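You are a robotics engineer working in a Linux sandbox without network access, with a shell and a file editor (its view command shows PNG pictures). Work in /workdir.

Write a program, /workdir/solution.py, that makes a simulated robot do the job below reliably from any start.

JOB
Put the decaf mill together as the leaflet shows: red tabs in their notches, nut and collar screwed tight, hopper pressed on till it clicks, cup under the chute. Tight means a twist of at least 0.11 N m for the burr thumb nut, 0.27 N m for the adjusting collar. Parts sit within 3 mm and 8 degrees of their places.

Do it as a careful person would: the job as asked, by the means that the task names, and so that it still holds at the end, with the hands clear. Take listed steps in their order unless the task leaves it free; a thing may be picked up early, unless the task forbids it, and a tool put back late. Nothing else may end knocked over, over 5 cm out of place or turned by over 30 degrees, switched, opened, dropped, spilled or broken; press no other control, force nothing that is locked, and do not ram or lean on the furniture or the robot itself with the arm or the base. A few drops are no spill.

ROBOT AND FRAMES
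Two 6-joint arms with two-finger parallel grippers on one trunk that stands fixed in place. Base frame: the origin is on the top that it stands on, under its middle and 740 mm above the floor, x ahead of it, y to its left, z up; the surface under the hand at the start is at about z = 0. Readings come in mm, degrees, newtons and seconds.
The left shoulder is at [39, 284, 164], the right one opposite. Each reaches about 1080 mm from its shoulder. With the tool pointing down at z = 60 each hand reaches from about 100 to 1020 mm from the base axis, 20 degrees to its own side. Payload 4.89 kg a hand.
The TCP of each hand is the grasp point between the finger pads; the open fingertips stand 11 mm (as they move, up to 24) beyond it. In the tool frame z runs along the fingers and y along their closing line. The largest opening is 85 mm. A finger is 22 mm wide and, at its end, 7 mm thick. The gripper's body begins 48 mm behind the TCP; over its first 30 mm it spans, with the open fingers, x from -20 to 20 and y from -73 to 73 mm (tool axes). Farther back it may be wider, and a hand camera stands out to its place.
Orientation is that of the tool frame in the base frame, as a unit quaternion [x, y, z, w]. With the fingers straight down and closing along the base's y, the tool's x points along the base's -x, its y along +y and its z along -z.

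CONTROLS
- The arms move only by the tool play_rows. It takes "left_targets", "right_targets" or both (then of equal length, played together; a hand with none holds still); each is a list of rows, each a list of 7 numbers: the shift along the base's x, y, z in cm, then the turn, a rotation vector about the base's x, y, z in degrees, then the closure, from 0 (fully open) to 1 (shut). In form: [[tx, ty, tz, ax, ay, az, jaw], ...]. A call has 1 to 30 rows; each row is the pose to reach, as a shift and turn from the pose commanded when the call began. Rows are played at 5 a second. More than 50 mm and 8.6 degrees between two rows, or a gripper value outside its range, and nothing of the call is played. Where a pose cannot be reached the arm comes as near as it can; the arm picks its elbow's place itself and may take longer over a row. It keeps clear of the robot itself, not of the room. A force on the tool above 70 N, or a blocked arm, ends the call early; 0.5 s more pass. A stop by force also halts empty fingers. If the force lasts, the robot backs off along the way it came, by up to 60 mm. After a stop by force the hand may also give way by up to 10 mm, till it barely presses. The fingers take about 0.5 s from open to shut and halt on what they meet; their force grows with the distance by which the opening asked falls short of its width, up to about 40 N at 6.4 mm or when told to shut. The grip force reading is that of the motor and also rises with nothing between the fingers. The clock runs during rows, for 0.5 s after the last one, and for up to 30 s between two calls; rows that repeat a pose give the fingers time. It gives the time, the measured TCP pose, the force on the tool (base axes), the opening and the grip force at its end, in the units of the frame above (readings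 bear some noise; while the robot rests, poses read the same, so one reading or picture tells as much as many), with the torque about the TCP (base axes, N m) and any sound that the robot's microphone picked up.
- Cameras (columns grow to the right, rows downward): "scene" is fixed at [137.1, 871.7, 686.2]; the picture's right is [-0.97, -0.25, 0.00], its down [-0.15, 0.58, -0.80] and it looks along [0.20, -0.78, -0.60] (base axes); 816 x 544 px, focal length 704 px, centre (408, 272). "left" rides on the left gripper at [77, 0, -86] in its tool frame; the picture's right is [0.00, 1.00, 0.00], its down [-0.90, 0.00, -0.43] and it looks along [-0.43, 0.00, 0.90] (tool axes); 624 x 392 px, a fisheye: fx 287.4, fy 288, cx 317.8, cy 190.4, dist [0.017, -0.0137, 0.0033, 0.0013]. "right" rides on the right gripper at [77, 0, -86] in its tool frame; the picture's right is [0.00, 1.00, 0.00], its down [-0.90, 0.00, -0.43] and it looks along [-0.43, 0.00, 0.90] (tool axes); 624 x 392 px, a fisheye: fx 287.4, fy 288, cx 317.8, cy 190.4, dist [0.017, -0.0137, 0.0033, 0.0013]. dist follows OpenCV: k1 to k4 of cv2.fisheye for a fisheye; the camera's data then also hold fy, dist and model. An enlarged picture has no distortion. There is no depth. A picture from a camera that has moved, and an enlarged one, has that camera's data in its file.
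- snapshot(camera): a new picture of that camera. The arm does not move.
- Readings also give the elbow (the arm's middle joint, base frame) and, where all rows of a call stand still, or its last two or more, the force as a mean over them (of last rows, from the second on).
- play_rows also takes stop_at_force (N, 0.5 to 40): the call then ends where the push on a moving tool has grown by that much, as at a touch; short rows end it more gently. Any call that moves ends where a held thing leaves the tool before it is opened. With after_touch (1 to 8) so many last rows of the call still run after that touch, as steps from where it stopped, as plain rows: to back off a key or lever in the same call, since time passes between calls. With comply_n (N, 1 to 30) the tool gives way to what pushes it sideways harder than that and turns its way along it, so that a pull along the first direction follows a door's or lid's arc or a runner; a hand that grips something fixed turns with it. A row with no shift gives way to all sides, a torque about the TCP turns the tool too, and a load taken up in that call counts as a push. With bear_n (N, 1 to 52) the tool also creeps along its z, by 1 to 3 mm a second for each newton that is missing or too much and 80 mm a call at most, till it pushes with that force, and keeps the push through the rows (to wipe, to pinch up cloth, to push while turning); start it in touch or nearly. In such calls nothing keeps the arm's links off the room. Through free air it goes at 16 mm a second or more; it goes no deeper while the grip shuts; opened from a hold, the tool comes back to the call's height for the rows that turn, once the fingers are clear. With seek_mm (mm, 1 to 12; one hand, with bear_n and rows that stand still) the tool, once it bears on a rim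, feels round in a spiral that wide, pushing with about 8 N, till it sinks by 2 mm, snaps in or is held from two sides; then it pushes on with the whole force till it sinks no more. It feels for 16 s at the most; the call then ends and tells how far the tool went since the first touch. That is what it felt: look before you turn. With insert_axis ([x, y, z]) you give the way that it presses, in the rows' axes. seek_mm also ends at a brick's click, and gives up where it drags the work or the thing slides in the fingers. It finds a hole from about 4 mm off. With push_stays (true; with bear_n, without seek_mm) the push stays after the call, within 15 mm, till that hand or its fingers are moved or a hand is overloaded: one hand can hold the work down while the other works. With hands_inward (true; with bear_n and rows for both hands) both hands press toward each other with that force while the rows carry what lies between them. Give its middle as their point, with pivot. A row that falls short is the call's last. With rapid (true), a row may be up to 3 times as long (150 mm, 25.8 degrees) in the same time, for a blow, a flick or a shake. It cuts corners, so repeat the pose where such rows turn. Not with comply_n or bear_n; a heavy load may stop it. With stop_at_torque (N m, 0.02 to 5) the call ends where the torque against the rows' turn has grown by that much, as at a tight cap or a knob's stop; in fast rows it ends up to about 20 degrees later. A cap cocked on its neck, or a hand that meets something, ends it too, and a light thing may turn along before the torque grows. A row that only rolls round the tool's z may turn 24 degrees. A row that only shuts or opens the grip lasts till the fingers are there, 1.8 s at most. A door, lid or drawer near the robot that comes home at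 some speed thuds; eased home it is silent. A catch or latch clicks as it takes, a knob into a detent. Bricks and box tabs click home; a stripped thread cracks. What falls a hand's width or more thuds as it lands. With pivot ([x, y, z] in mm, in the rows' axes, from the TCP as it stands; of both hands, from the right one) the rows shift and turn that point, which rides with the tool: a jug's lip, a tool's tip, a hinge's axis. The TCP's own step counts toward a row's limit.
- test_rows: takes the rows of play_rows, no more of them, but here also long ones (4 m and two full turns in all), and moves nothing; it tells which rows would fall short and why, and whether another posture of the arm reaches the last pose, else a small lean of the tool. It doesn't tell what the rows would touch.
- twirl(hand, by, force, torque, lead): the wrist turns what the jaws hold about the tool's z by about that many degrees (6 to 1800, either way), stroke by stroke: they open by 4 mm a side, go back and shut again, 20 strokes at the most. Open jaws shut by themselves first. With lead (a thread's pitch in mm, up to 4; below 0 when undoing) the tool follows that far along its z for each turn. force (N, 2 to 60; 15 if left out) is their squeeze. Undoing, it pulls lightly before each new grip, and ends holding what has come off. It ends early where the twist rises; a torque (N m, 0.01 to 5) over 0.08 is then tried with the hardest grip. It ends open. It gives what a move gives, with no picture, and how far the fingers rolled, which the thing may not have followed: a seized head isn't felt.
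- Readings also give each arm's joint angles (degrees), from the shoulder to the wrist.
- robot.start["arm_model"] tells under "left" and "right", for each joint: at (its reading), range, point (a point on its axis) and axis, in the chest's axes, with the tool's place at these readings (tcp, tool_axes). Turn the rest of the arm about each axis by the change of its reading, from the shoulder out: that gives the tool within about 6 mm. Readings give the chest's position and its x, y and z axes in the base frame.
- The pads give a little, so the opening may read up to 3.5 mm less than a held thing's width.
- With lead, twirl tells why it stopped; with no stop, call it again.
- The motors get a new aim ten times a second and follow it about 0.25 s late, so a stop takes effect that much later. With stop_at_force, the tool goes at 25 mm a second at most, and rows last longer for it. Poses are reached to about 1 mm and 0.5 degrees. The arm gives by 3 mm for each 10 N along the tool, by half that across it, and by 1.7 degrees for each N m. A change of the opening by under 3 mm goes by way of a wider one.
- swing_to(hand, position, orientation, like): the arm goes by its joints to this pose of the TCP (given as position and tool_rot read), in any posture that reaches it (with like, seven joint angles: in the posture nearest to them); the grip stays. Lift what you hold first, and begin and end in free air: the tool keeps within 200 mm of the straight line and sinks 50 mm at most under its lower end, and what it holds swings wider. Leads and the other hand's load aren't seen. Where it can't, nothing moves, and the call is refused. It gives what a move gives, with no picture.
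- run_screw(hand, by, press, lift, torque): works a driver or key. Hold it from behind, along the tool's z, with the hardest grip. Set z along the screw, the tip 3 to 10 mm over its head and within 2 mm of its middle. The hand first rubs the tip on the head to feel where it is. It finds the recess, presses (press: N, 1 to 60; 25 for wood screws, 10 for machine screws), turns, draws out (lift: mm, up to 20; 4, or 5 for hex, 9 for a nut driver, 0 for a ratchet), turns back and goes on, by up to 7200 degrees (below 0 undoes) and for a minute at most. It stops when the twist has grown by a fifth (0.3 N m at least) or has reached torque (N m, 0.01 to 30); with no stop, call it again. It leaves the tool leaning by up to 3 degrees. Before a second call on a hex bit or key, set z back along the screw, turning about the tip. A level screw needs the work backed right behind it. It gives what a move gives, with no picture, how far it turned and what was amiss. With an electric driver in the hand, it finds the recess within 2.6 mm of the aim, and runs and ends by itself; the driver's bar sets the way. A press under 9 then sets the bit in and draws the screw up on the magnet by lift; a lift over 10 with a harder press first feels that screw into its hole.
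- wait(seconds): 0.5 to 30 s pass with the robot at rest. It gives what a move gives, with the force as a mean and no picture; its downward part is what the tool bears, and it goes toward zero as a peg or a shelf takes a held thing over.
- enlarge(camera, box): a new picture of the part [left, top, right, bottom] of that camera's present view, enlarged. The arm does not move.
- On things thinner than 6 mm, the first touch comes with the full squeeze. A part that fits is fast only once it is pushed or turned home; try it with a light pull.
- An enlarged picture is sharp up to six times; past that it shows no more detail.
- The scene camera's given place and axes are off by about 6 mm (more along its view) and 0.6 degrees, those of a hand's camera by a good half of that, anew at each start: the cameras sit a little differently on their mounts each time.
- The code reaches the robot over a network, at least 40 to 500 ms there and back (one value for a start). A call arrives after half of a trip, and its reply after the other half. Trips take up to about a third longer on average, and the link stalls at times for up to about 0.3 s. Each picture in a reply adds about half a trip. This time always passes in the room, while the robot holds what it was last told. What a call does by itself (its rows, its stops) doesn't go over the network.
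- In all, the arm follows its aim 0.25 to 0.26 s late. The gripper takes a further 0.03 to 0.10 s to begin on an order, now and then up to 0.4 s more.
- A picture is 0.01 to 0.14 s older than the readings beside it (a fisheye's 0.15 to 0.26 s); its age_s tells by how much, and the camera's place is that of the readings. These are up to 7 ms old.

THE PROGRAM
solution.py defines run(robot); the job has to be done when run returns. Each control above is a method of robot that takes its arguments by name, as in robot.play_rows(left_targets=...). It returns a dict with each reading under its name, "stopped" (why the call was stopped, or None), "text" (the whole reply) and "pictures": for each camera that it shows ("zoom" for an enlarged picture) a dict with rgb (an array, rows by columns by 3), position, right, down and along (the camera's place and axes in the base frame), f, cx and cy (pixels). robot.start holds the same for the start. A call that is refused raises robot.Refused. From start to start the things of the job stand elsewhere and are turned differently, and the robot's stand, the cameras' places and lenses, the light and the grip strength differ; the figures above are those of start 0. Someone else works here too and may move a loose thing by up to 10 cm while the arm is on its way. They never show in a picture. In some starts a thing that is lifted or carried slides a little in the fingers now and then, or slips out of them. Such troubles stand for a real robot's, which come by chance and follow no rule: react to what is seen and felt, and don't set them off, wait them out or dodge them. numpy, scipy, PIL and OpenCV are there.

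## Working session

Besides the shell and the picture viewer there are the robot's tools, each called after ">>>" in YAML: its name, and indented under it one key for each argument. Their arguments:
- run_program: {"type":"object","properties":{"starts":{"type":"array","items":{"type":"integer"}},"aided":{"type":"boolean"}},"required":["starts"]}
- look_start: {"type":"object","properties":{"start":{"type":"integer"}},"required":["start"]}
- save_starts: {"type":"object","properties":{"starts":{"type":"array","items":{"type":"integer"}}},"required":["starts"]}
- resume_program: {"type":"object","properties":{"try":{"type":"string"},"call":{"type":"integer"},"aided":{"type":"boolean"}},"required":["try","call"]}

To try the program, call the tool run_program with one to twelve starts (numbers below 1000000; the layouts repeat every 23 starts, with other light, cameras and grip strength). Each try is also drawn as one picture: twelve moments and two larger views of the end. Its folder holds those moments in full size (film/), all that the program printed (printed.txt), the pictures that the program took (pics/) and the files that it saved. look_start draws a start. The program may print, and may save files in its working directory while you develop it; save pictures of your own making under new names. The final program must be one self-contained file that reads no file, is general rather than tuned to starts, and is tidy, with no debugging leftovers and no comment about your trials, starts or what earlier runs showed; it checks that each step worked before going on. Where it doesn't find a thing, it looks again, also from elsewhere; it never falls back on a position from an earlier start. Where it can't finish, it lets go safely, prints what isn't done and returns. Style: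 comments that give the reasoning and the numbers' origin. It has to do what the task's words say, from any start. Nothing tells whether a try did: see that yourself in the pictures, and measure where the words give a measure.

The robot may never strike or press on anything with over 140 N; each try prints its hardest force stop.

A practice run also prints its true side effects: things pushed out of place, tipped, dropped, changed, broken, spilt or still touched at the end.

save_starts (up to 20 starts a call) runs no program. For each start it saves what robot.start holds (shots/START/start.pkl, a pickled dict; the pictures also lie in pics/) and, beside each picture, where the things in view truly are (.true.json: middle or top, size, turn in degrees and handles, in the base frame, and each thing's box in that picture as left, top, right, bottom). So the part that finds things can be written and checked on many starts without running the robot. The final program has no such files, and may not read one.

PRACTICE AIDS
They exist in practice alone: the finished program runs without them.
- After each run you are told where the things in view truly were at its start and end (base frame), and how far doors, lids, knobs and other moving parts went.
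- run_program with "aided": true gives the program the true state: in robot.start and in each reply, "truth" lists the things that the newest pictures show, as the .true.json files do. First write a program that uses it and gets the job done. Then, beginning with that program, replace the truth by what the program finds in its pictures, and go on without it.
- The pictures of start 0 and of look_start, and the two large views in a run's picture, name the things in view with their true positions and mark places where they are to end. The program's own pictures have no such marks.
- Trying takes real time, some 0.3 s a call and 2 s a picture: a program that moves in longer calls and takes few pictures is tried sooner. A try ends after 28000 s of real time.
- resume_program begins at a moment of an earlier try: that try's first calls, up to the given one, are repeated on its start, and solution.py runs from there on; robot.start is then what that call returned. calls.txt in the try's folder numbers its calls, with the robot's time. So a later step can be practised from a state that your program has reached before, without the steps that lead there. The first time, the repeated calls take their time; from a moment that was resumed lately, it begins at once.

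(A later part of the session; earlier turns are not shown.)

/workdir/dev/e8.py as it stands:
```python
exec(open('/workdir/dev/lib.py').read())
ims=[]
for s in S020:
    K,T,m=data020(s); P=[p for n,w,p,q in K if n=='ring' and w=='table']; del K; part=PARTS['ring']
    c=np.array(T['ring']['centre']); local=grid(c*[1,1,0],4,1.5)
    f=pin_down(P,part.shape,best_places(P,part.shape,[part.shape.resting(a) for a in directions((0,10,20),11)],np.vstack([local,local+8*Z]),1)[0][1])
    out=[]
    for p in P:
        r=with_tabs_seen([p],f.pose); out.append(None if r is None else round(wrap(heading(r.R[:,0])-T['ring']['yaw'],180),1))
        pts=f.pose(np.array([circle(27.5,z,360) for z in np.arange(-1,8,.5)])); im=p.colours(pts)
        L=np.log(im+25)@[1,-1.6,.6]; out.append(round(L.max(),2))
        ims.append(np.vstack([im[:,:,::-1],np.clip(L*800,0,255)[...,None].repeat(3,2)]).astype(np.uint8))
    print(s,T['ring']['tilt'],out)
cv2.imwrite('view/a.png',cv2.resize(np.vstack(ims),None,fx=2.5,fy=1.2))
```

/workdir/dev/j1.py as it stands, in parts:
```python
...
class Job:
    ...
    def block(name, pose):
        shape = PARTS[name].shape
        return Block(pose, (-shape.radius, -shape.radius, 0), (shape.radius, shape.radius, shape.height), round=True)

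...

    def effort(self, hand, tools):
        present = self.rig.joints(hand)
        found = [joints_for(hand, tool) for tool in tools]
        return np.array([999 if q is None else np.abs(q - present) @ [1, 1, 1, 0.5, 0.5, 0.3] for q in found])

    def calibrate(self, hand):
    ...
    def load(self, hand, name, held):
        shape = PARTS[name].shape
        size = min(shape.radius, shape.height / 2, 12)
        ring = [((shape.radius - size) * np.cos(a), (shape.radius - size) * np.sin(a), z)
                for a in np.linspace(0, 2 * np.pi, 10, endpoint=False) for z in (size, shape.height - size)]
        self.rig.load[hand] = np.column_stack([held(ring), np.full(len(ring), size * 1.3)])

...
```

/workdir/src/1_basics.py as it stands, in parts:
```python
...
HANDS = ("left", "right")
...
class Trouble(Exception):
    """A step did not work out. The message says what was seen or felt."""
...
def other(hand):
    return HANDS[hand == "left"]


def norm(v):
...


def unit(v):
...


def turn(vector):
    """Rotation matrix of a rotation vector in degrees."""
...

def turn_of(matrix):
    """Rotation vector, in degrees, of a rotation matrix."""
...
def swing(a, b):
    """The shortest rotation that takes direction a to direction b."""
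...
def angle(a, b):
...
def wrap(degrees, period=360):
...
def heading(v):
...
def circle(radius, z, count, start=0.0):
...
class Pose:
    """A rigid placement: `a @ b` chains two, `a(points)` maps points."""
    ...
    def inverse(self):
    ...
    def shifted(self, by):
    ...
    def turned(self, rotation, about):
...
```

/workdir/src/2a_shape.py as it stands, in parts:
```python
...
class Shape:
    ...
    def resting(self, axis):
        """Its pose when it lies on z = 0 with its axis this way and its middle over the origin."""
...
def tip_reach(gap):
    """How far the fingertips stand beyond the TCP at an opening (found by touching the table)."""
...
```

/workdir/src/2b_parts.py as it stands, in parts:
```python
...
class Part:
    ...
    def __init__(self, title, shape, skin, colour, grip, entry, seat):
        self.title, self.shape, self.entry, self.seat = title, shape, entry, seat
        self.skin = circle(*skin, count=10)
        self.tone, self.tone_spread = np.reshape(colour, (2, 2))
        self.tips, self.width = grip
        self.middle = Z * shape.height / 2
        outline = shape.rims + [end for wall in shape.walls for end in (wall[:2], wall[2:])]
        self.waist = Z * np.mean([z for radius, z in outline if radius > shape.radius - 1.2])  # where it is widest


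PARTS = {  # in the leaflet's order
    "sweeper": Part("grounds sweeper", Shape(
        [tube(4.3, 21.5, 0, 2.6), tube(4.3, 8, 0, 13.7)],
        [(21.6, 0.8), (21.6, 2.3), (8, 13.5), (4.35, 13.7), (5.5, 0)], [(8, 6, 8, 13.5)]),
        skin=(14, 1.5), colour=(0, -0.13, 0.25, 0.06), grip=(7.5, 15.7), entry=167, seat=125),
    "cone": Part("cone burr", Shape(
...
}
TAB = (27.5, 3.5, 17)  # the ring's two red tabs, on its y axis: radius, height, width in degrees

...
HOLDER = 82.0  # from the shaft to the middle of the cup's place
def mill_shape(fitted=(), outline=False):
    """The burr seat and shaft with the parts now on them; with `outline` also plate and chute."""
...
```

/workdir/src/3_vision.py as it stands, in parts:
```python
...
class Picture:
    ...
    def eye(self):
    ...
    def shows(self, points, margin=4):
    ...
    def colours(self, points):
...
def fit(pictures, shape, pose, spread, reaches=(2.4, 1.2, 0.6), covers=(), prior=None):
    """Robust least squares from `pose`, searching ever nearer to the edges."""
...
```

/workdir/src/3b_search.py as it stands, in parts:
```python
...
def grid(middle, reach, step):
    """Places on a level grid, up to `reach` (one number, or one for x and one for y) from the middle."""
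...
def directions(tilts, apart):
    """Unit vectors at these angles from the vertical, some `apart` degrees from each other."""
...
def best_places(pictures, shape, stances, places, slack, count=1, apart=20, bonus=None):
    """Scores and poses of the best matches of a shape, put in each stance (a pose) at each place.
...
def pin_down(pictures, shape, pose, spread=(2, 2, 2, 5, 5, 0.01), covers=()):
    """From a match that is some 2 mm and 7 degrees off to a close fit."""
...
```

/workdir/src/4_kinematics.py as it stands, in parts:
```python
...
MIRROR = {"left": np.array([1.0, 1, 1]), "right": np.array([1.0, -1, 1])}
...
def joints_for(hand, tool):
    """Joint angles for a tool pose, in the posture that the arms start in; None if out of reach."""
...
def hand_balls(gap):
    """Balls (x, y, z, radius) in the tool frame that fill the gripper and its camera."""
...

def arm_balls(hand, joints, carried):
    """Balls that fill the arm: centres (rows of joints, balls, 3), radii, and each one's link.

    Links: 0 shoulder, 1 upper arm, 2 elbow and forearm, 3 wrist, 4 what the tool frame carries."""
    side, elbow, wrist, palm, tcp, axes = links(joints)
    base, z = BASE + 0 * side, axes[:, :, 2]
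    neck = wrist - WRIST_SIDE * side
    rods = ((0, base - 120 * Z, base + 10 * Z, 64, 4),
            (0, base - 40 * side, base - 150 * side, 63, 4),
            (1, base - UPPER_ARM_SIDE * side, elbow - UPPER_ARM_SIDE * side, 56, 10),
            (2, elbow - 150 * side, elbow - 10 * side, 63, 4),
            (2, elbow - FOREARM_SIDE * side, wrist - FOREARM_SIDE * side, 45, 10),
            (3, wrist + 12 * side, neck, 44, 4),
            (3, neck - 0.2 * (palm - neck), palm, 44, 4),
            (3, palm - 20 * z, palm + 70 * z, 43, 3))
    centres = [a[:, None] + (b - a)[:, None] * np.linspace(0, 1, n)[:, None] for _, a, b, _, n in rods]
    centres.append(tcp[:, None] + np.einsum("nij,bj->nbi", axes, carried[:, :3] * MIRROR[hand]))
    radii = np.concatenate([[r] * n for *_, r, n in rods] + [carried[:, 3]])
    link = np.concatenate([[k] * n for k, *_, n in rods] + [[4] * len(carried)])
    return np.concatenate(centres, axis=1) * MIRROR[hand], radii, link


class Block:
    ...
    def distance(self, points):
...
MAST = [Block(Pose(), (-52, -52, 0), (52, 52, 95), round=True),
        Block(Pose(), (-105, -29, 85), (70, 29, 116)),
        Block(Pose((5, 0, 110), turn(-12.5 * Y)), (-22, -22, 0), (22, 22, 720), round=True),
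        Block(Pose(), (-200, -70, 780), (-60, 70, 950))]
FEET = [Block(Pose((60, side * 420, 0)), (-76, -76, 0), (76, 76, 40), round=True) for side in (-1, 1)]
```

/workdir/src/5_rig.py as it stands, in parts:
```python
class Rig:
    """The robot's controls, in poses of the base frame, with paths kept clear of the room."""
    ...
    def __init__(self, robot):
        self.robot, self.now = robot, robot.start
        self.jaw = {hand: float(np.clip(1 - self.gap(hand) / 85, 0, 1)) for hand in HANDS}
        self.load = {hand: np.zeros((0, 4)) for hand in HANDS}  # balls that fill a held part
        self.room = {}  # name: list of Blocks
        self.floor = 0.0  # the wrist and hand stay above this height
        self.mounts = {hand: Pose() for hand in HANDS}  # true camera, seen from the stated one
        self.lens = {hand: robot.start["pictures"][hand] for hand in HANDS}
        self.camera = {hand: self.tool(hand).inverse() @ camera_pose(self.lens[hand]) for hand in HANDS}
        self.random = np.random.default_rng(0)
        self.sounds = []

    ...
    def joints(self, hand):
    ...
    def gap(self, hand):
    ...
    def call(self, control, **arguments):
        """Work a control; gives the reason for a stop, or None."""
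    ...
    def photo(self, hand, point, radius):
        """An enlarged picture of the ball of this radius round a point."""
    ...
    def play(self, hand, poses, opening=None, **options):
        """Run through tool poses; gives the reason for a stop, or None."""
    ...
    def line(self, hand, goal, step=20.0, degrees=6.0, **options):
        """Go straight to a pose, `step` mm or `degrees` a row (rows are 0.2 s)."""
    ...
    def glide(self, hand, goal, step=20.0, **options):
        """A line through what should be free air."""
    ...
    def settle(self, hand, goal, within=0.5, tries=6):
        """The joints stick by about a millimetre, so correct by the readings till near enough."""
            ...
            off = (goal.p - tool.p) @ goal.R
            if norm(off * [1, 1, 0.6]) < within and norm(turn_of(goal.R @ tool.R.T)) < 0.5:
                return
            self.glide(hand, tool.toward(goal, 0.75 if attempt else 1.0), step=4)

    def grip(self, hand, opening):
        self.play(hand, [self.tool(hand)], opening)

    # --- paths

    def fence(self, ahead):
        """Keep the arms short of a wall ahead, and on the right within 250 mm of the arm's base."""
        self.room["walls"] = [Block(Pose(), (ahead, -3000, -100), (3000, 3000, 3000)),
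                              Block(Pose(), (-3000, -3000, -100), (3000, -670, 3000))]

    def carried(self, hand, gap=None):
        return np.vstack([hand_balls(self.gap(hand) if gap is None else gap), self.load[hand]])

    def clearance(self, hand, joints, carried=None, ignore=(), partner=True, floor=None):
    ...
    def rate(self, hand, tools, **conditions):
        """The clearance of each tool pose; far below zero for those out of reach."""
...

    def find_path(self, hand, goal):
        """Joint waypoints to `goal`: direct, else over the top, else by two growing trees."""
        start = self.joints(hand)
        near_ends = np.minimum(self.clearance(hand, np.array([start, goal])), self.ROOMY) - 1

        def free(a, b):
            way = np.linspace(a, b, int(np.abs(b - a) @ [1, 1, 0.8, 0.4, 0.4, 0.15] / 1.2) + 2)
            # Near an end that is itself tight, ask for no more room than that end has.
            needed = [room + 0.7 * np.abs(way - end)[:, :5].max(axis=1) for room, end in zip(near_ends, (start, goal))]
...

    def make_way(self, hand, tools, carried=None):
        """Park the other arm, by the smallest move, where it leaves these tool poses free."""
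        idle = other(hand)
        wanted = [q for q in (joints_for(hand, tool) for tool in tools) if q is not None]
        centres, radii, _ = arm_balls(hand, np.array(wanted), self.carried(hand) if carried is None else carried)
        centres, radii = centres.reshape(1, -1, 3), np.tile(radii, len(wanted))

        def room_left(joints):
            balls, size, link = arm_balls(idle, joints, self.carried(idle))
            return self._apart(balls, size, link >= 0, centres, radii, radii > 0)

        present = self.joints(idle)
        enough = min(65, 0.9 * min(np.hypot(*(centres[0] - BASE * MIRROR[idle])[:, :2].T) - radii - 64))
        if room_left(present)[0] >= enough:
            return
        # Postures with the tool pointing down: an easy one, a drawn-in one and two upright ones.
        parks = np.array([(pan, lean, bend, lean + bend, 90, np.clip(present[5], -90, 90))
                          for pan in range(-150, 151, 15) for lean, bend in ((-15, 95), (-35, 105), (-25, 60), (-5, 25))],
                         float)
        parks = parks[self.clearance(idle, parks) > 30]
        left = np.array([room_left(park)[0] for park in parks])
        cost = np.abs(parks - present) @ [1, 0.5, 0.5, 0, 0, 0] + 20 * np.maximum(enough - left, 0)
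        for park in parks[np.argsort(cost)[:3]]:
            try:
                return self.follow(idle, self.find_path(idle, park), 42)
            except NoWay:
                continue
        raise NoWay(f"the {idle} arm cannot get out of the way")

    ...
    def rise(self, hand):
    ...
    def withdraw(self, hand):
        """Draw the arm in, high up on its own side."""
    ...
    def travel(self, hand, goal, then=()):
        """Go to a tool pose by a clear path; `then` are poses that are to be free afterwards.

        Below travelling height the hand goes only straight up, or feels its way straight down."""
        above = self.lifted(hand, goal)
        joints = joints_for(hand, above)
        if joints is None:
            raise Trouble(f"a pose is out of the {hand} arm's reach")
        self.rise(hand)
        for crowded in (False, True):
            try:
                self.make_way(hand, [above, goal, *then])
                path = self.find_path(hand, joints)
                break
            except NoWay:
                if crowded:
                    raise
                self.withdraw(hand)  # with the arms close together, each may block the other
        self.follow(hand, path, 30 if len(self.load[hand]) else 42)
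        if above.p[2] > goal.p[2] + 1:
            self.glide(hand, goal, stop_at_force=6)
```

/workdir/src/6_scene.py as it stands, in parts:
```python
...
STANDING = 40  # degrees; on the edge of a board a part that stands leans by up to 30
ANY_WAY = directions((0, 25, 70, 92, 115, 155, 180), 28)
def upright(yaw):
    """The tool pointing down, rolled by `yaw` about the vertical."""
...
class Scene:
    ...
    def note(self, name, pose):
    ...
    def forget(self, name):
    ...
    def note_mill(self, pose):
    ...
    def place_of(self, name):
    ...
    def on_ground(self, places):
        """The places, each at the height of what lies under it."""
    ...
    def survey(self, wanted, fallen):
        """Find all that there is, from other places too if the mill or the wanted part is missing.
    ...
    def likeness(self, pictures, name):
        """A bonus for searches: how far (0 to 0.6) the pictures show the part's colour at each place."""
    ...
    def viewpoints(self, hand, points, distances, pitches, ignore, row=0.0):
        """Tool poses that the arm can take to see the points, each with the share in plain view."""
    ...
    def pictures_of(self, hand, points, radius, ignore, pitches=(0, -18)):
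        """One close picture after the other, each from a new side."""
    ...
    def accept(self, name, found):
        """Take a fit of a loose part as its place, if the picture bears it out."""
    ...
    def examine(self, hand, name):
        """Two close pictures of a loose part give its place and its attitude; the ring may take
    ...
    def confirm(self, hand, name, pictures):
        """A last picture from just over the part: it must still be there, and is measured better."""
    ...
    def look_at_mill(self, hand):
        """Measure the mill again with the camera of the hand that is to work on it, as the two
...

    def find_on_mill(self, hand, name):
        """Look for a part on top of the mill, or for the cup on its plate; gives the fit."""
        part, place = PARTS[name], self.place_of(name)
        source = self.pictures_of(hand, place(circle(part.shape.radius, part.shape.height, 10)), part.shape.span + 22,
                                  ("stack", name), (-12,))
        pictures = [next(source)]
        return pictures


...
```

View /workdir/view/a.png

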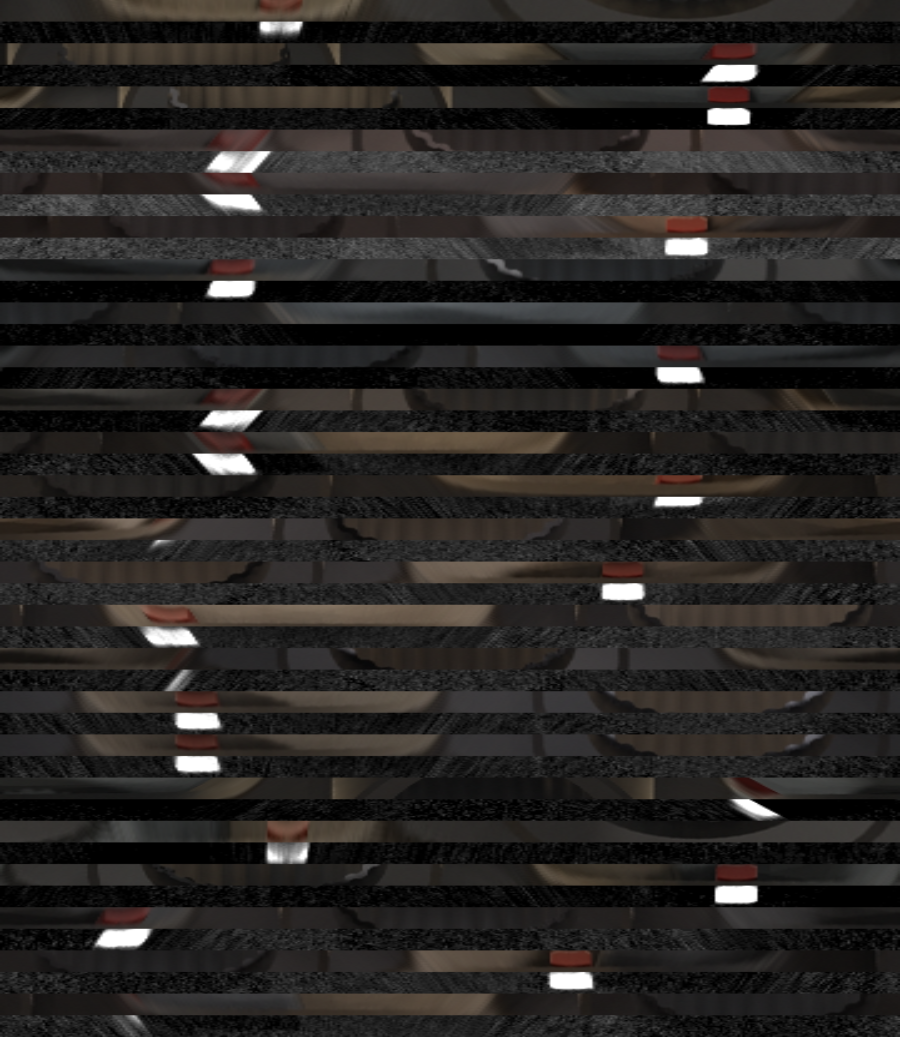

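```bash
cd /workdir && python3 - <<'E'
p='src/6_scene.py'; s=open(p).read()
i=s.index("    def find_on_mill(self")
s=s[:i]+'''    def inspect(self, hand, name):
        """Look from aside at a part that has been let go of: does it sit in its place?

        In one picture a part that stands too high looks shifted, so it is sought straight over
        its place."""
        part, place = PARTS[name], self.place_of(name)
        picture = next(self.pictures_of(hand, place(part.skin + Z * part.middle), part.shape.span + 16, ("stack", name), (-12,)))
        covers = [(mill_shape(self.fitted), self.mill)]
        stances = [place @ Pose(R=swing(Z, axis)) for axis in directions((0, 6, 12), 7)]
        column = np.vstack([grid(z * Z, 0.8, 0.8) for z in np.arange(-2, part.entry - part.seat + 6, 0.7)])
        rough = [place] + [pose for _, pose in best_places([picture], part.shape, stances, column, 0.7, 2, 2)]
        sway = 1.5 if name == "cup" else 0.4
        found = max((fit([picture], part.shape, pose, [sway, sway, 1, 2, 2, 0.01], (1.5, 1, 0.6), covers)
                     for pose in rough), key=lambda match: match.merit)
        return found.support > part.clear and norm(found.pose.p - place.p) < 2.4 and angle(found.pose.axis, Z) < 6

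    def find_on_mill(self, name):
        """Look for a part on top of the mill, or for the cup on its plate."""
        part, place = PARTS[name], self.place_of(name)
        hand = HANDS[int(place.p[1] < 0)]
        source = self.pictures_of(hand, place(circle(30, 15, 10)), part.shape.span + 45, ("stack", name))
        pictures = [next(source), next(source)]
        heights = np.arange(part.seat, part.entry + 6, 4)
        centred = np.vstack([grid(place.p * [1, 1, 0] + z * Z, 12, 2) for z in heights])
        astray = np.vstack([grid(place.p * [1, 1, 0] + z * Z, 48, 3) for z in {min(125, part.seat), *heights[::2]}])
        bonus, rough = self.likeness(pictures, name), []
        for axes, places in ((directions((0, 10, 20, 30), 11), centred), (ANY_WAY, astray)):
            rough += best_places(pictures, part.shape, [part.shape.resting(axis) for axis in axes], places, 1.5, 3, 10, bonus)
        covers = [(mill_shape(self.fitted), self.mill)]
        found = max((pin_down(pictures, part.shape, pose, covers=covers) for _, pose in rough), key=lambda match: match.merit)
        if found.support > 1.2 * part.clear:
            self.accept(name, found)
        return name in self.at


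def with_tabs_seen(pictures, ring):
    """The ring's pose, turned so that its red tabs lie on its y axis; None if no picture shows one."""
    radius, height, width = TAB
    best = (0, 0)
    for picture in pictures:
        points = ring(circle(radius, height, 360))
        facing = np.sum(unit(picture.eye.p - points) * (circle(1, 0, 360) @ ring.R.T), axis=1)
        # Wood is warm too, but only on a tab does red stand far above green: by 0.4 to 0.8 here.
        red = np.log(picture.colours(points) + 25) @ [1, -1.6, 0.6]
        red = np.clip((red - np.median(red) - 0.12) / 0.12, 0, 1) * (facing > 0.12) * picture.shows(points)
        share = np.mean([np.roll(red, k) for k in range(-(width // 2), width // 2 + 1)], axis=0)
        middle = share.argmax()
        near = wrap(np.arange(360) - middle)
        if share[middle] > 0.7:  # of those that show a tab, the most frontal picture is the truest
            best = max(best, (facing[middle], middle + np.average(near, weights=red * (np.abs(near) < width))))
    return ring @ Pose(R=turn(wrap(best[1] - 90, 180) * Z)) if best[0] else None
'''
open(p,'w').write(s)
p='src/2b_parts.py'; s=open(p).read()
s=s.replace("TAB = (27.5, 3.5, 17)","TAB = (27.5, 3.0, 17)")
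s=s.replace('''        outline = shape.rims +''','''        # The least share of its edges that a true match shows; clear plastic has faint ones.
        self.clear = 0.35 if shape.sections else 0.17
        outline = shape.rims +''')
open(p,'w').write(s)

p='src/5_rig.py'; s=open(p).read()
def rep(a,b):
    global s
    assert s.count(a)==1,a
    s=s.replace(a,b)
rep('''        self.load = {hand: np.zeros((0, 4)) for hand in HANDS}  # balls that fill a held part
''','''        self.held = dict.fromkeys(HANDS)  # a part's name and its pose in the tool frame
''')
rep('''        return np.vstack([hand_balls(self.gap(hand) if gap is None else gap), self.load[hand]])
''','''        """Balls, in the tool frame, that fill the hand and what it holds."""
        balls = hand_balls(self.gap(hand))
        return np.vstack([balls, part_balls(*self.held[hand])]) if self.held[hand] else balls
''')
rep("def carried(self, hand, gap=None):","def carried(self, hand):")
rep("30 if len(self.load[hand]) else 42","30 if self.held[hand] else 42")
rep('''    # --- paths
''','''    def open_wide(self, hand):
        if self.gap(hand) < 80 and not self.held[hand]:
            self.rise(hand)
            self.grip(hand, 85)

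    # --- paths
''')
rep('''    def find_path(self''','''    def effort(self, hand, tools):
        """How far the joints have to turn, in all, to each of these reachable poses."""
        return np.abs([joints_for(hand, tool) for tool in tools] - self.joints(hand)) @ [1, 1, 1, 0.5, 0.5, 0.4]

    def find_path(self''')
rep("def make_way(self, hand, tools, carried=None):","def make_way(self, hand, tools):")
rep("self.carried(hand) if carried is None else carried)\n        centres, radii = centres.reshape","self.carried(hand))\n        centres, radii = centres.reshape")
open(p,'w').write(s)

p='src/4_kinematics.py'; s=open(p).read()
rep('''def arm_balls(''','''def part_balls(name, pose):
    """Two rings of balls that fill a part."""
    shape = PARTS[name].shape
    size = min(shape.radius, shape.height / 2, 12)
    centres = np.vstack([circle(shape.radius - size, z, 10) for z in (size, shape.height - size)])
    return np.column_stack([pose(centres), np.full(len(centres), 1.3 * size)])


def arm_balls(''')
open(p,'w').write(s)
E
cat > src/7_job.py <<'E'


# ---------------------------------------------------------------------------------------------
# The job. Each part is looked at, taken, brought over the mill, set in, driven home, let go of
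# and looked at again. Whatever goes wrong on the way raises Trouble, and the step starts afresh.
# ---------------------------------------------------------------------------------------------

# Height of the foot where the thread takes, its pitch, and the twist to end with: a third or
# more above what the task calls tight (0.11 and 0.27 N m). Both threads are right-handed.
THREADS = {"nut": (164, 1.25, 0.17), "collar": (133, 2.0, 0.36)}
SNAPS = ("hopper", "lid")
TRIES = 6  # for each part; one that lies upside down takes three


class Grasp:
    """Fingers that close on a part to `width`, their tips 10 mm past `point` if the ground allows."""

    def __init__(self, hand, part, point, R, width, merit=0.0):
        self.hand, self.width, self.merit = hand, width, merit
        self.opening = min(width + 12, 85)
        self.local = part.inverse() @ Pose(point - R[:, 2] * (tip_reach(width) - 10), R)

    def on(self, part, slabs):
        """The tool's pose, and by how much it had to be drawn back to clear the ground."""
        tool = part @ self.local
        tips = np.vstack([tool([(x, side * (gap / 2 + y), tip_reach(gap)) for x in (-11, 0, 11) for y in (-1, 9)
                                for side in (-1, 1)]) for gap in (self.width, self.opening)])
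        backs = np.arange(0, 30, 0.5)
        clear = np.min([slab.distance(tips - backs[:, None, None] * tool.axis).min(axis=1) for slab in slabs], axis=0)
        back = backs[np.argmax(clear >= 1.4)]
        return tool.shifted(-back * tool.axis), back


class Job:
    def __init__(self, robot):
        self.rig = Rig(robot)
        self.scene = Scene(self.rig)
        self.failed = []  # hand and tool pose of grasps that led to trouble
        self.hand = None  # the hand at work

    def run(self):
        for name, part in PARTS.items():
            self.failed, self.handled = [], False
            for _ in range(TRIES):
                try:
                    if self.mount(name):
                        break
                except Trouble as trouble:
                    print(f"{part.title}: {trouble}")
                    self.scene.forget(name)
                    self.recover()
            if name not in self.scene.fitted:
                break
            print(f"{part.title}: in place")
        for hand in HANDS:
            with contextlib.suppress(Trouble):
                self.rig.withdraw(hand)
        missing = [part.title for name, part in PARTS.items() if name not in self.scene.fitted]
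        print("Not done: " + ", ".join(missing) if missing else "The mill is put together.")

    def mount(self, name):
        """Gives True when the part is in place, False if it has only been turned over so far."""
        scene = self.scene
        if name not in scene.at:
            scene.survey(name, self.handled)
        lay = self.take(name)
        if angle(lay.axis, Z) > STANDING:
            self.lift()
            self.set_down()
            return False
        if name == "cup":
            self.lift()
            self.serve()
        else:
            if not self.begun(name, lay):
                self.lift()
                self.set_in(name)
            self.drive_home(name)
            self.let_go(scene.top() + 28)
        if not (scene.inspect(self.hand, name) or scene.inspect(other(self.hand), name)):
            raise Trouble("it is not seen to sit in its place")
        scene.fitted.append(name)
        scene.note_mill(scene.mill)
        return True

    def begun(self, name, pose):
        """Whether a part is on its way into its place, so that it must not be pulled at."""
        off = pose.p - self.scene.place_of(name).p
        return norm(off[:2]) < 3 and angle(pose.axis, Z) < 6 and pose.p[2] < PARTS[name].entry - 1.5

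    def recover(self):
        """Empty the hand, without dropping what it holds, and bring it up into free air."""
        rig, hand = self.rig, self.hand
        if hand is None:
            return
        for step in range(3):
            with contextlib.suppress(Trouble):
                rig.call("wait", seconds=1.0)  # for what has fallen to come to rest
                if rig.held[hand] and rig.gap(hand) > self.grasp.width - 5 and step < 2:
                    name, pose = rig.held[hand]
                    if not self.begun(name, rig.tool(hand) @ pose):
                        self.lift()
                        self.set_down()
                return self.let_go()

    # --- taking a part

    def ways_to_grip(self, name, hand):
        part, pose = PARTS[name], self.scene.at[name]
        if angle(pose.axis, Z) > STANDING:
            # It is turned over about the closing line, so the tool leans away from where the top is to go.
            half = self.turning_over(name, pose.axis) / 2
            headings = range(0, 360, 20) if pose.axis[2] < -0.97 else [heading(pose.axis)]
            return [Grasp(hand, pose, pose(part.waist), turn(way * Z) @ turn(lean * Y) @ upright(side), 2 * part.shape.radius,
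                          lean / 3) for way in headings for lean in half * np.array([1, 0.7, 0.4, 0]) for side in (0, 180)]
        leans = {lean: route[0] for lean, route in self.cup_routes(hand).items()} if name == "cup" else {0: 0}
        grasps = []
        for (lean, merit), yaw in itertools.product(leans.items(), range(0, 360, 15)):
            # The ring is best held with a tab toward the camera, which can then check its turn.
            merit += 5 * abs(np.sin(np.radians(yaw))) * (name == "ring")
            grasps.append(Grasp(hand, pose, pose((part.tips + 10) * Z), pose.R @ upright(yaw) @ turn(-lean * Y), part.width, merit))
        return grasps

    @staticmethod
    def turning_over(name, axis):
        """How far a fallen part is turned in one go: it falls the last 15 degrees by itself. One
        that is upside down is laid on its side first, unless it is too flat to lie there."""
        shape = PARTS[name].shape
        return min(angle(axis, Z) - 15, 80 if shape.height > 1.15 * shape.radius else 112)

    def approach(self, name, tool):
        """Poses on the way to a grasp: over it, where the last picture is taken, and at it."""
        pose, shape = self.scene.at[name], PARTS[name].shape
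        rims = pose(np.vstack([circle(radius, z, 12) for radius, z in shape.rims]))
        clear = tip_reach(0) + 4 - np.min((rims - tool.p) @ tool.axis)
        poses = [tool.shifted(-back * tool.axis) for back in (clear + 16, clear, clear / 2, 0)]
        return [poses[0].shifted(Z * rise) for rise in (70, 35)] + poses

    def choose_grasp(self, name, preferred=None):
        rig, pose, slabs = self.rig, self.scene.at[name], self.scene.slabs()
        best = -np.inf, None
        for hand in HANDS:
            grasps = self.ways_to_grip(name, hand)
            if not grasps:
                continue
            tools, backs = zip(*(grasp.on(pose, slabs) for grasp in grasps))
            ways = [self.approach(name, tool) + [tool.shifted(45 * Z), tool.shifted(90 * Z)] for tool in tools]
            room = rig.rate(hand, sum(ways, []), carried=hand_balls(grasps[0].opening), partner=False, floor=-12,
                            ignore=(name, "stack") if pose.p[2] > 100 else (name,)).reshape(len(ways), -1).min(axis=1)
            for grasp, tool, back, clear in zip(grasps, tools, backs, room):
                if clear > 0:
                    again = sum(np.exp(-norm(turn_of(tool.R @ R.T)) / 40) for who, R in self.failed if who == hand)
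                    merit = (grasp.merit + min(clear, 14) - 1.2 * back - abs(joints_for(hand, tool)[5]) / 60 - 8 * again
                             + 2 * np.tanh(pose.p[1] * MIRROR[hand][1] / 100) + 5 * (hand == preferred))
                    best = max(best, (merit, grasp), key=lambda entry: entry[0])
        if best[1] is None:
            raise Trouble("no hand can get at it")
        return best[1]

    def take(self, name):
        """Close a hand on the part, where it lies; gives its pose."""
        rig, scene, pictures = self.rig, self.scene, {}
        grasp = self.choose_grasp(name)
        while grasp.hand not in pictures:  # a hand goes only by what its own camera has seen
            self.hand = grasp.hand
            pictures[grasp.hand] = scene.examine(grasp.hand, name)
            grasp = self.choose_grasp(name, grasp.hand)
        self.hand, self.grasp, hand = grasp.hand, grasp, grasp.hand
        tool = grasp.on(scene.at[name], scene.slabs())[0]
        self.failed.append((hand, tool.R))
        rig.grip(hand, grasp.opening)
        way = self.approach(name, tool)
        rig.travel(hand, way[2], way)
        scene.confirm(hand, name, pictures[hand])
        pose = scene.at[name]
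        tool = grasp.on(pose, scene.slabs())[0]
        over = self.approach(name, tool)[3]
        rig.glide(hand, over, 8)
        rig.settle(hand, over, 0.7)
        self.handled = True
        if rig.line(hand, tool, 4, stop_at_force=5):
            if norm(rig.tool(hand).p - tool.p) > 3.5:
                raise Trouble("the fingers met something on the way down")
            tool = rig.tool(hand).shifted(-1.2 * tool.axis)  # they touch the ground
        rig.settle(hand, tool, 0.7, 3)
        rig.grip(hand, 0)
        if abs(rig.gap(hand) - grasp.width) > 3.5:
            raise Trouble(f"the fingers closed to {rig.gap(hand):.0f} mm, not {grasp.width:.0f}")
        # The pads centre the part between them and set it square.
        held = rig.tool(hand).inverse() @ pose
        held = held.turned(swing(held.axis, held.axis * [1, 0, 1]), held(PARTS[name].middle))
        rig.held[hand] = name, Pose(held.p * [1, 0, 1], held.R)
        scene.forget(name)
        return pose

    def lift(self):
        """Raise the held part straight up, clear of the table's things, or of the mill if it is over that."""
        rig, hand = self.rig, self.hand
        tool = rig.tool(hand)
        foot = (tool @ rig.held[hand][1]).p
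        local = self.scene.mill.inverse()(foot)
        if foot[2] > 100 and norm(local[:2]) < 80:
            rig.glide(hand, tool.shifted(Z * max(self.scene.top() + 22 - foot[2], 1)), 8, stop_at_force=12)
        elif foot[2] < 70 and norm(local[:2] - (HOLDER, 0)) < 24:  # from under the chute
            rig.glide(hand, tool.shifted(Z * (22 - foot[2])), 4)
            rig.glide(hand, rig.tool(hand).shifted(self.scene.mill.R[:, 0] * (HOLDER + 30 - local[0])), 8)
        else:
            rig.glide(hand, tool.shifted(12 * Z), 6)
        rig.rise(hand)

    def look_in_hand(self):
        """Measure how the part sits in the fingers: as it was gripped, unless another pose, slid or
        swung between the pads, fits clearly better."""
        rig, hand = self.rig, self.hand
        name, held = rig.held[hand]
        part = PARTS[name]
        picture = rig.photo(hand, (rig.tool(hand) @ held)(part.middle), part.shape.span + 10)
        tool = picture.tool
        found = fit([picture], part.shape, tool @ held, [0.8, 0.8, 0.8, 1.5, 1.5, 0.01], (1.5, 1, 0.6))
        pads = Z * (tip_reach(rig.gap(hand)) - 6)
        stances = [tool @ held.turned(turn(swung * Y), pads) for swung in range(-30, 31, 3)]
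        slides = np.array([(x, 0, z) for x in np.arange(-8, 8.1, 0.8) for z in np.arange(-6, 12.1, 1.5)]) @ tool.R.T
        for _, pose in best_places([picture], part.shape, stances, slides, 0.7, 3, 2):
            slid = fit([picture], part.shape, pose, [1, 1, 1, 2, 2, 0.01], (1.5, 1, 0.6))
            found = slid if slid.support > 1.15 * found.support else found
        if found.support < 0.8 * part.clear:
            raise Trouble("it is not seen in the fingers")
        pose = name == "ring" and with_tabs_seen([picture], found.pose) or found.pose
        rig.held[hand] = name, tool.inverse() @ pose

    def let_go(self, height=0.0):
        """Open a little and draw the fingers back, at least till their tips are at this height."""
        rig, hand = self.rig, self.hand
        held, rig.held[hand] = rig.held[hand], None
        rig.grip(hand, min(max(rig.gap(hand), self.grasp.width if self.grasp else 0) + 8, 85))
        tool = rig.tool(hand)
        if tool.p[2] < rig.floor:
            rig.glide(hand, tool.shifted(-35 * tool.axis), 8)
        elif self.scene.mill and norm((tool.p - self.scene.mill.p)[:2]) < 80:
            top = max(self.scene.top(), (tool @ held[1]).p[2] + PARTS[held[0]].shape.height if held else 0)
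            rig.glide(hand, tool.shifted(Z * max(top + 45 - tool.p[2], 1)), 8)
        rig.rise(hand)

    def set_down(self):
        """Put the held part on a free spot of the table, turned toward upright as far as the
        hand can lean."""
        rig, scene, hand = self.rig, self.scene, self.hand
        name, held = rig.held[hand]
        part, tool = PARTS[name], rig.tool(hand)
        level = swing(tool.R[:, 1], tool.R[:, 1] * [1, 1, 0]) @ tool.R
        axis = level @ held.axis
        most = self.turning_over(name, axis) if angle(axis, Z) > STANDING else angle(axis, Z)
        ways = [turn(sign * share * level[:, 1]) @ level for share in np.linspace(0, most, 12) for sign in (-1, 1)]
        R = min((R for R in ways if angle(R[:, 2], -Z) < 61), key=lambda R: angle(R @ held.axis, Z) + angle(R[:, 2], -Z) / 20)
        stance = part.shape.resting(R @ held.axis)
        spots = scene.on_ground(grid((330, 0, 0), (210, 350), 35))
        rim = circle(part.shape.span + 18, 0, 12)
        spots = spots[[np.ptp(scene.on_ground(spot + rim)[:, 2]) == 0 and spot[2] < 10 for spot in spots]]
        room = np.min([block.distance(spots + 5 * Z) for block in MAST + FEET + sum(rig.room.values(), [])], axis=0)
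        merit = np.minimum(room, 130) - np.linalg.norm(spots - tool.p, axis=1) / 10
        options = [Pose(spot + turn(yaw * Z) @ (stance.p - R @ held.p), turn(yaw * Z) @ R)
                   for spot in spots[np.argsort(-merit)[:10]] for yaw in range(0, 360, 30)]
        room = np.min([rig.rate(hand, [option.shifted(rise * Z) for option in options], carried=hand_balls(rig.gap(hand) + 8),
                                partner=False, floor=-20) for rise in (0, 50, 110)], axis=0)
        options = list(itertools.compress(options, room > min(18, room.max() - 2)))
        if room.max() < 3:
            raise Trouble("there is no free spot to put it down")
        goal = options[np.argmin(rig.effort(hand, options) + np.arange(len(options)))]
        rig.travel(hand, goal.shifted(16 * Z), [goal])
        rig.line(hand, goal.shifted(-8 * Z), 2, stop_at_force=3)
        pose = rig.tool(hand) @ held
        self.let_go()
        settled = Z if angle(pose.axis, Z) < 75 else unit(pose.axis * [1, 1, 0])
        scene.note(name, part.shape.resting(settled).shifted(scene.on_ground(pose(part.middle)[None])[0]))

    # --- at the mill

    def foot(self):
        """Where the held part's foot is, in the mill's frame."""
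        return (self.scene.mill.inverse() @ self.rig.tool(self.hand) @ self.rig.held[self.hand][1]).p

    def tool_for(self, foot, spin):
        """The tool pose that holds the part upright, with its foot at this place of the mill's frame."""
        return self.scene.mill @ Pose(foot, turn(spin * Z)) @ self.rig.held[self.hand][1].inverse()

    def set_in(self, name):
        """Lower the part into its place till it rests there, or on the start of its thread."""
        rig, scene, hand, part = self.rig, self.scene, self.hand, PARTS[name]
        height = scene.top() + 24
        for _ in range(3):
            # From 55 mm aside the camera looks past the part, nearly straight down on the seat.
            spins = np.array([0, 180]) if name == "ring" else np.arange(0, 360, 15)
            overs = [self.tool_for(height * Z, spin) for spin in spins]
            views = [over.shifted(15 * Z - 55 * unit(over.R[:, 0] * [1, 1, 0])) for over in overs]
            room = np.min([rig.rate(hand, tools, partner=False, ignore=("stack",)) for tools in
                           (overs, views, [self.tool_for(part.entry * Z, spin) for spin in spins])], axis=0)
            if room.max() < 3:
                raise Trouble("it cannot be brought over the mill as it is held")
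            # With the wrist near the middle of its range, it can turn both ways.
            best = np.argmax([min(clear, 16) - abs(joints_for(hand, over)[5]) / 30 if clear >= 3 else -99
                              for clear, over in zip(room, overs)])
            spin = spins[best]
            rig.travel(hand, views[best], [turned for way in (-90, 0, 90) for turned in [self.tool_for(part.seat * Z, spin + way)]])
            scene.look_at_mill(hand)
            rig.glide(hand, self.tool_for(height * Z, spin), 15)
            before = rig.held[hand][1]
            self.look_in_hand()
            if name == "ring" and before.R[:, 0] @ rig.held[hand][1].R[:, 0] < 0:
                spin += 180
            if self.lower(name, spin):
                return
            self.lift()
        raise Trouble("it does not go into its place")

    def press(self, force, rows=6, **options):
        """Bear straight down; gives the height of the part's foot."""
        rig, hand = self.rig, self.hand
        rig.play(hand, [rig.tool(hand)] * rows, bear_n=force, insert_axis=[0, 0, -1], **options)
        return self.foot()[2]

    def lower(self, name, spin):
        rig, hand, part = self.rig, self.hand, PARTS[name]
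        goal = THREADS[name][0] if name in THREADS else part.seat + 3 * (name in SNAPS)
        if self.foot()[2] > 172 and part.entry < 160:  # a wide part first passes over the shaft
            rig.glide(hand, self.tool_for(171 * Z, spin), 8, stop_at_force=8)
        rig.line(hand, self.tool_for((part.entry + 4) * Z, spin), 5, stop_at_force=8)
        if self.foot()[2] > part.entry + 7:
            return False
        rig.settle(hand, self.tool_for((part.entry + 3) * Z, spin), 0.4)
        if self.press(7, int(min(30, 10 + (part.entry - goal) / 2.5))) < goal + 1.4:
            return True
        if name == "ring":  # the tabs may rest beside their notches
            for way in (4, -8, 12, -16, 8):
                tool, foot = rig.tool(hand), self.scene.mill(self.foot())
                rig.line(hand, tool.turned(turn(way * Z), foot), degrees=1, bear_n=5, insert_axis=[0, 0, -1])
                if self.foot()[2] < goal + 2.5:
                    return self.press(7) < goal + 1.4
        self.press(9, seek_mm=3)
        return self.press(7, 12) < goal + 1.4

    def drive_home(self, name):
        rig, hand, part = self.rig, self.hand, PARTS[name]
        if name in THREADS:
            return self.screw(name)
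        if name in SNAPS:
            for force in (12, 18, 25):
                if rig.sounds and self.foot()[2] < part.seat + 2.5:
                    return
                self.press(force)
            if self.foot()[2] > part.seat + 1.5:
                raise Trouble("it does not click home")

    def screw(self, name):
        rig, hand, part = self.rig, self.hand, PARTS[name]
        start, pitch, torque = THREADS[name]
        tool = rig.tool(hand)
        # The wrist turns about its own axis, which must be the thread's; else grip the part anew.
        true = Pose([*self.scene.mill.p[:2], self.foot()[2] + part.tips + tip_reach(part.width)],
                    swing(tool.axis, -Z) @ tool.R)
        if norm(true.p - tool.p) > 1.8 or angle(tool.axis, -Z) > 2:
            rig.grip(hand, part.width + 10)
            rig.glide(hand, true, 3)
            rig.settle(hand, true)
        for _ in range(int((start - part.seat) / pitch / 2) + 3):
            stopped = rig.call("twirl", hand=hand, by=720, force=25, torque=torque, lead=pitch)
            rig.jaw[hand] = 1 - rig.gap(hand) / 85
            if "rose to the torque" in (stopped or ""):
                return
        raise Trouble("it does not come tight")

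    # --- the cup

    def cup_routes(self, hand):
        """For each lean of the tool, the best way to bring the cup under the chute: its merit,
        the cup's spin against the tool, and the places (in the mill's frame) that it passes."""
        rig, part, routes = self.rig, PARTS["cup"], {}
        for lean in (18, 30, 45, 60, -45, -60):
            cup = Pose()
            held = Grasp(hand, cup, (part.tips + 10) * Z, upright(0) @ turn(-lean * Y), part.width).local
            options = list(itertools.product(range(-60, 61, 15), ((114, 0), (107, 26), (107, -26), (90, 44), (90, -44))))
            tools = [self.scene.mill @ Pose(foot, turn((way + 180 * (lean > 0)) * Z)) @ held
                     for way, entry in options for foot in self.cup_way(way, entry)]
            room = rig.rate(hand, tools, carried=hand_balls(part.width + 9), partner=False, floor=0,
                            ignore=("cup",)).reshape(len(options), -1).min(axis=1)
            merit = np.minimum(room, 8) - [abs(way) / 40 + abs(entry[1]) / 40 for way, entry in options]
            way, entry = options[merit.argmax()]
            if room.max() > 1:
                routes[lean] = merit.max() - abs(lean) / 10, way + 180 * (lean > 0), self.cup_way(way, entry)
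        return routes

    @staticmethod
    def cup_way(way, entry):
        """Down beside the chute; in, 7 mm up, over the holder's ridge and under the chute's lip;
        down. The last two are for the empty hand."""
        home, out = np.array([HOLDER, 0, 14]), turn(way * Z) @ X
        return np.array([(*entry, 120), (*entry, 70), (*entry, 21), home + 7 * Z, home,
                         home + 25 * out + 20 * Z, home + 60 * out + 70 * Z])

    def serve(self):
        rig, scene, hand = self.rig, self.scene, self.hand
        views, plain = scene.viewpoints(hand, scene.mill(circle(30, 147, 10)), (230, 280), (0, 10), ("stack",), 18)
        rig.travel(hand, views[np.argmax(plain - rig.effort(hand, views) / 500)])
        scene.look_at_mill(hand)
        self.look_in_hand()
        held = rig.held[hand][1]
        routes = self.cup_routes(hand)
        lean = np.degrees(np.arctan2(-held.axis[0], -held.axis[2]))
        _, spin, way = routes[min(routes, key=lambda option: abs(option - lean))]
        spin -= heading(held.R.T @ Y) - 90  # the cup's own turn in the fingers
        tools = [self.tool_for(foot, spin) for foot in way]
        rig.travel(hand, tools[0], tools)
        self.look_in_hand()
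        for foot in way[1:4]:
            rig.glide(hand, self.tool_for(foot, spin), 5, stop_at_force=6)
        rig.settle(hand, self.tool_for(way[3], spin), 0.5)
        rig.line(hand, self.tool_for(way[4] - 4 * Z, spin), 1.5, stop_at_force=3)
        if self.foot()[2] > 15.8:  # it stands on the holder's ridge
            self.press(8, seek_mm=4)
        tools = [self.tool_for(foot, spin) for foot in way[5:]]
        rig.held[hand] = None
        rig.grip(hand, PARTS["cup"].width + 9)
        for tool in tools:
            rig.glide(hand, tool, 8)


def run(robot):
    Job(robot).run()
E
sed -i '1i import contextlib' src/1_basics.py
python3 - <<'E'
p='/workdir/src/7_job.py'; s=open(p).read()
s=s.replace("        self.hand = None  # the hand at work\n","        self.hand, self.grasp = None, None  # the hand at work, and its latest grasp\n        self.handled = False  # whether the part in question has been touched yet\n")
s=s.replace("self.let_go(scene.top() + 28)","self.let_go()").replace('''    def let_go(self, height=0.0):
        """Open a little and draw the fingers back, at least till their tips are at this height."""''','''    def let_go(self):
        """Open a little and draw the fingers back into free air."""''')
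s=s.replace("        if self.foot()[2] > 172 and part.entry < 160:","        rig.sounds.clear()\n        if self.foot()[2] > 172 and part.entry < 160:")
open(p,'w').write(s)
E
python3 dev/e8.py
```

```text
0 11 [None, np.float64(0.42), -90.0, np.float64(0.78), 89.2, np.float64(0.8)]
4 0 [None, np.float64(0.51), None, np.float64(0.72), -89.9, np.float64(0.75)]
5 0 [-89.4, np.float64(0.62), None, np.float64(0.09), -89.5, np.float64(0.62)]
6 0 [None, np.float64(0.5), None, np.float64(0.7), None, np.float64(0.7)]
10 0 [None, np.float64(0.29), 89.8, np.float64(0.68), -89.0, np.float64(0.54)]
12 0 [None, np.float64(0.23), -89.4, np.float64(0.52), -89.5, np.float64(0.55)]
17 21 [None, np.float64(0.65), None, np.float64(0.44), -87.4, np.float64(0.69)]
22 0 [87.4, np.float64(0.61), 89.0, np.float64(0.58), None, np.float64(0.23)]
```

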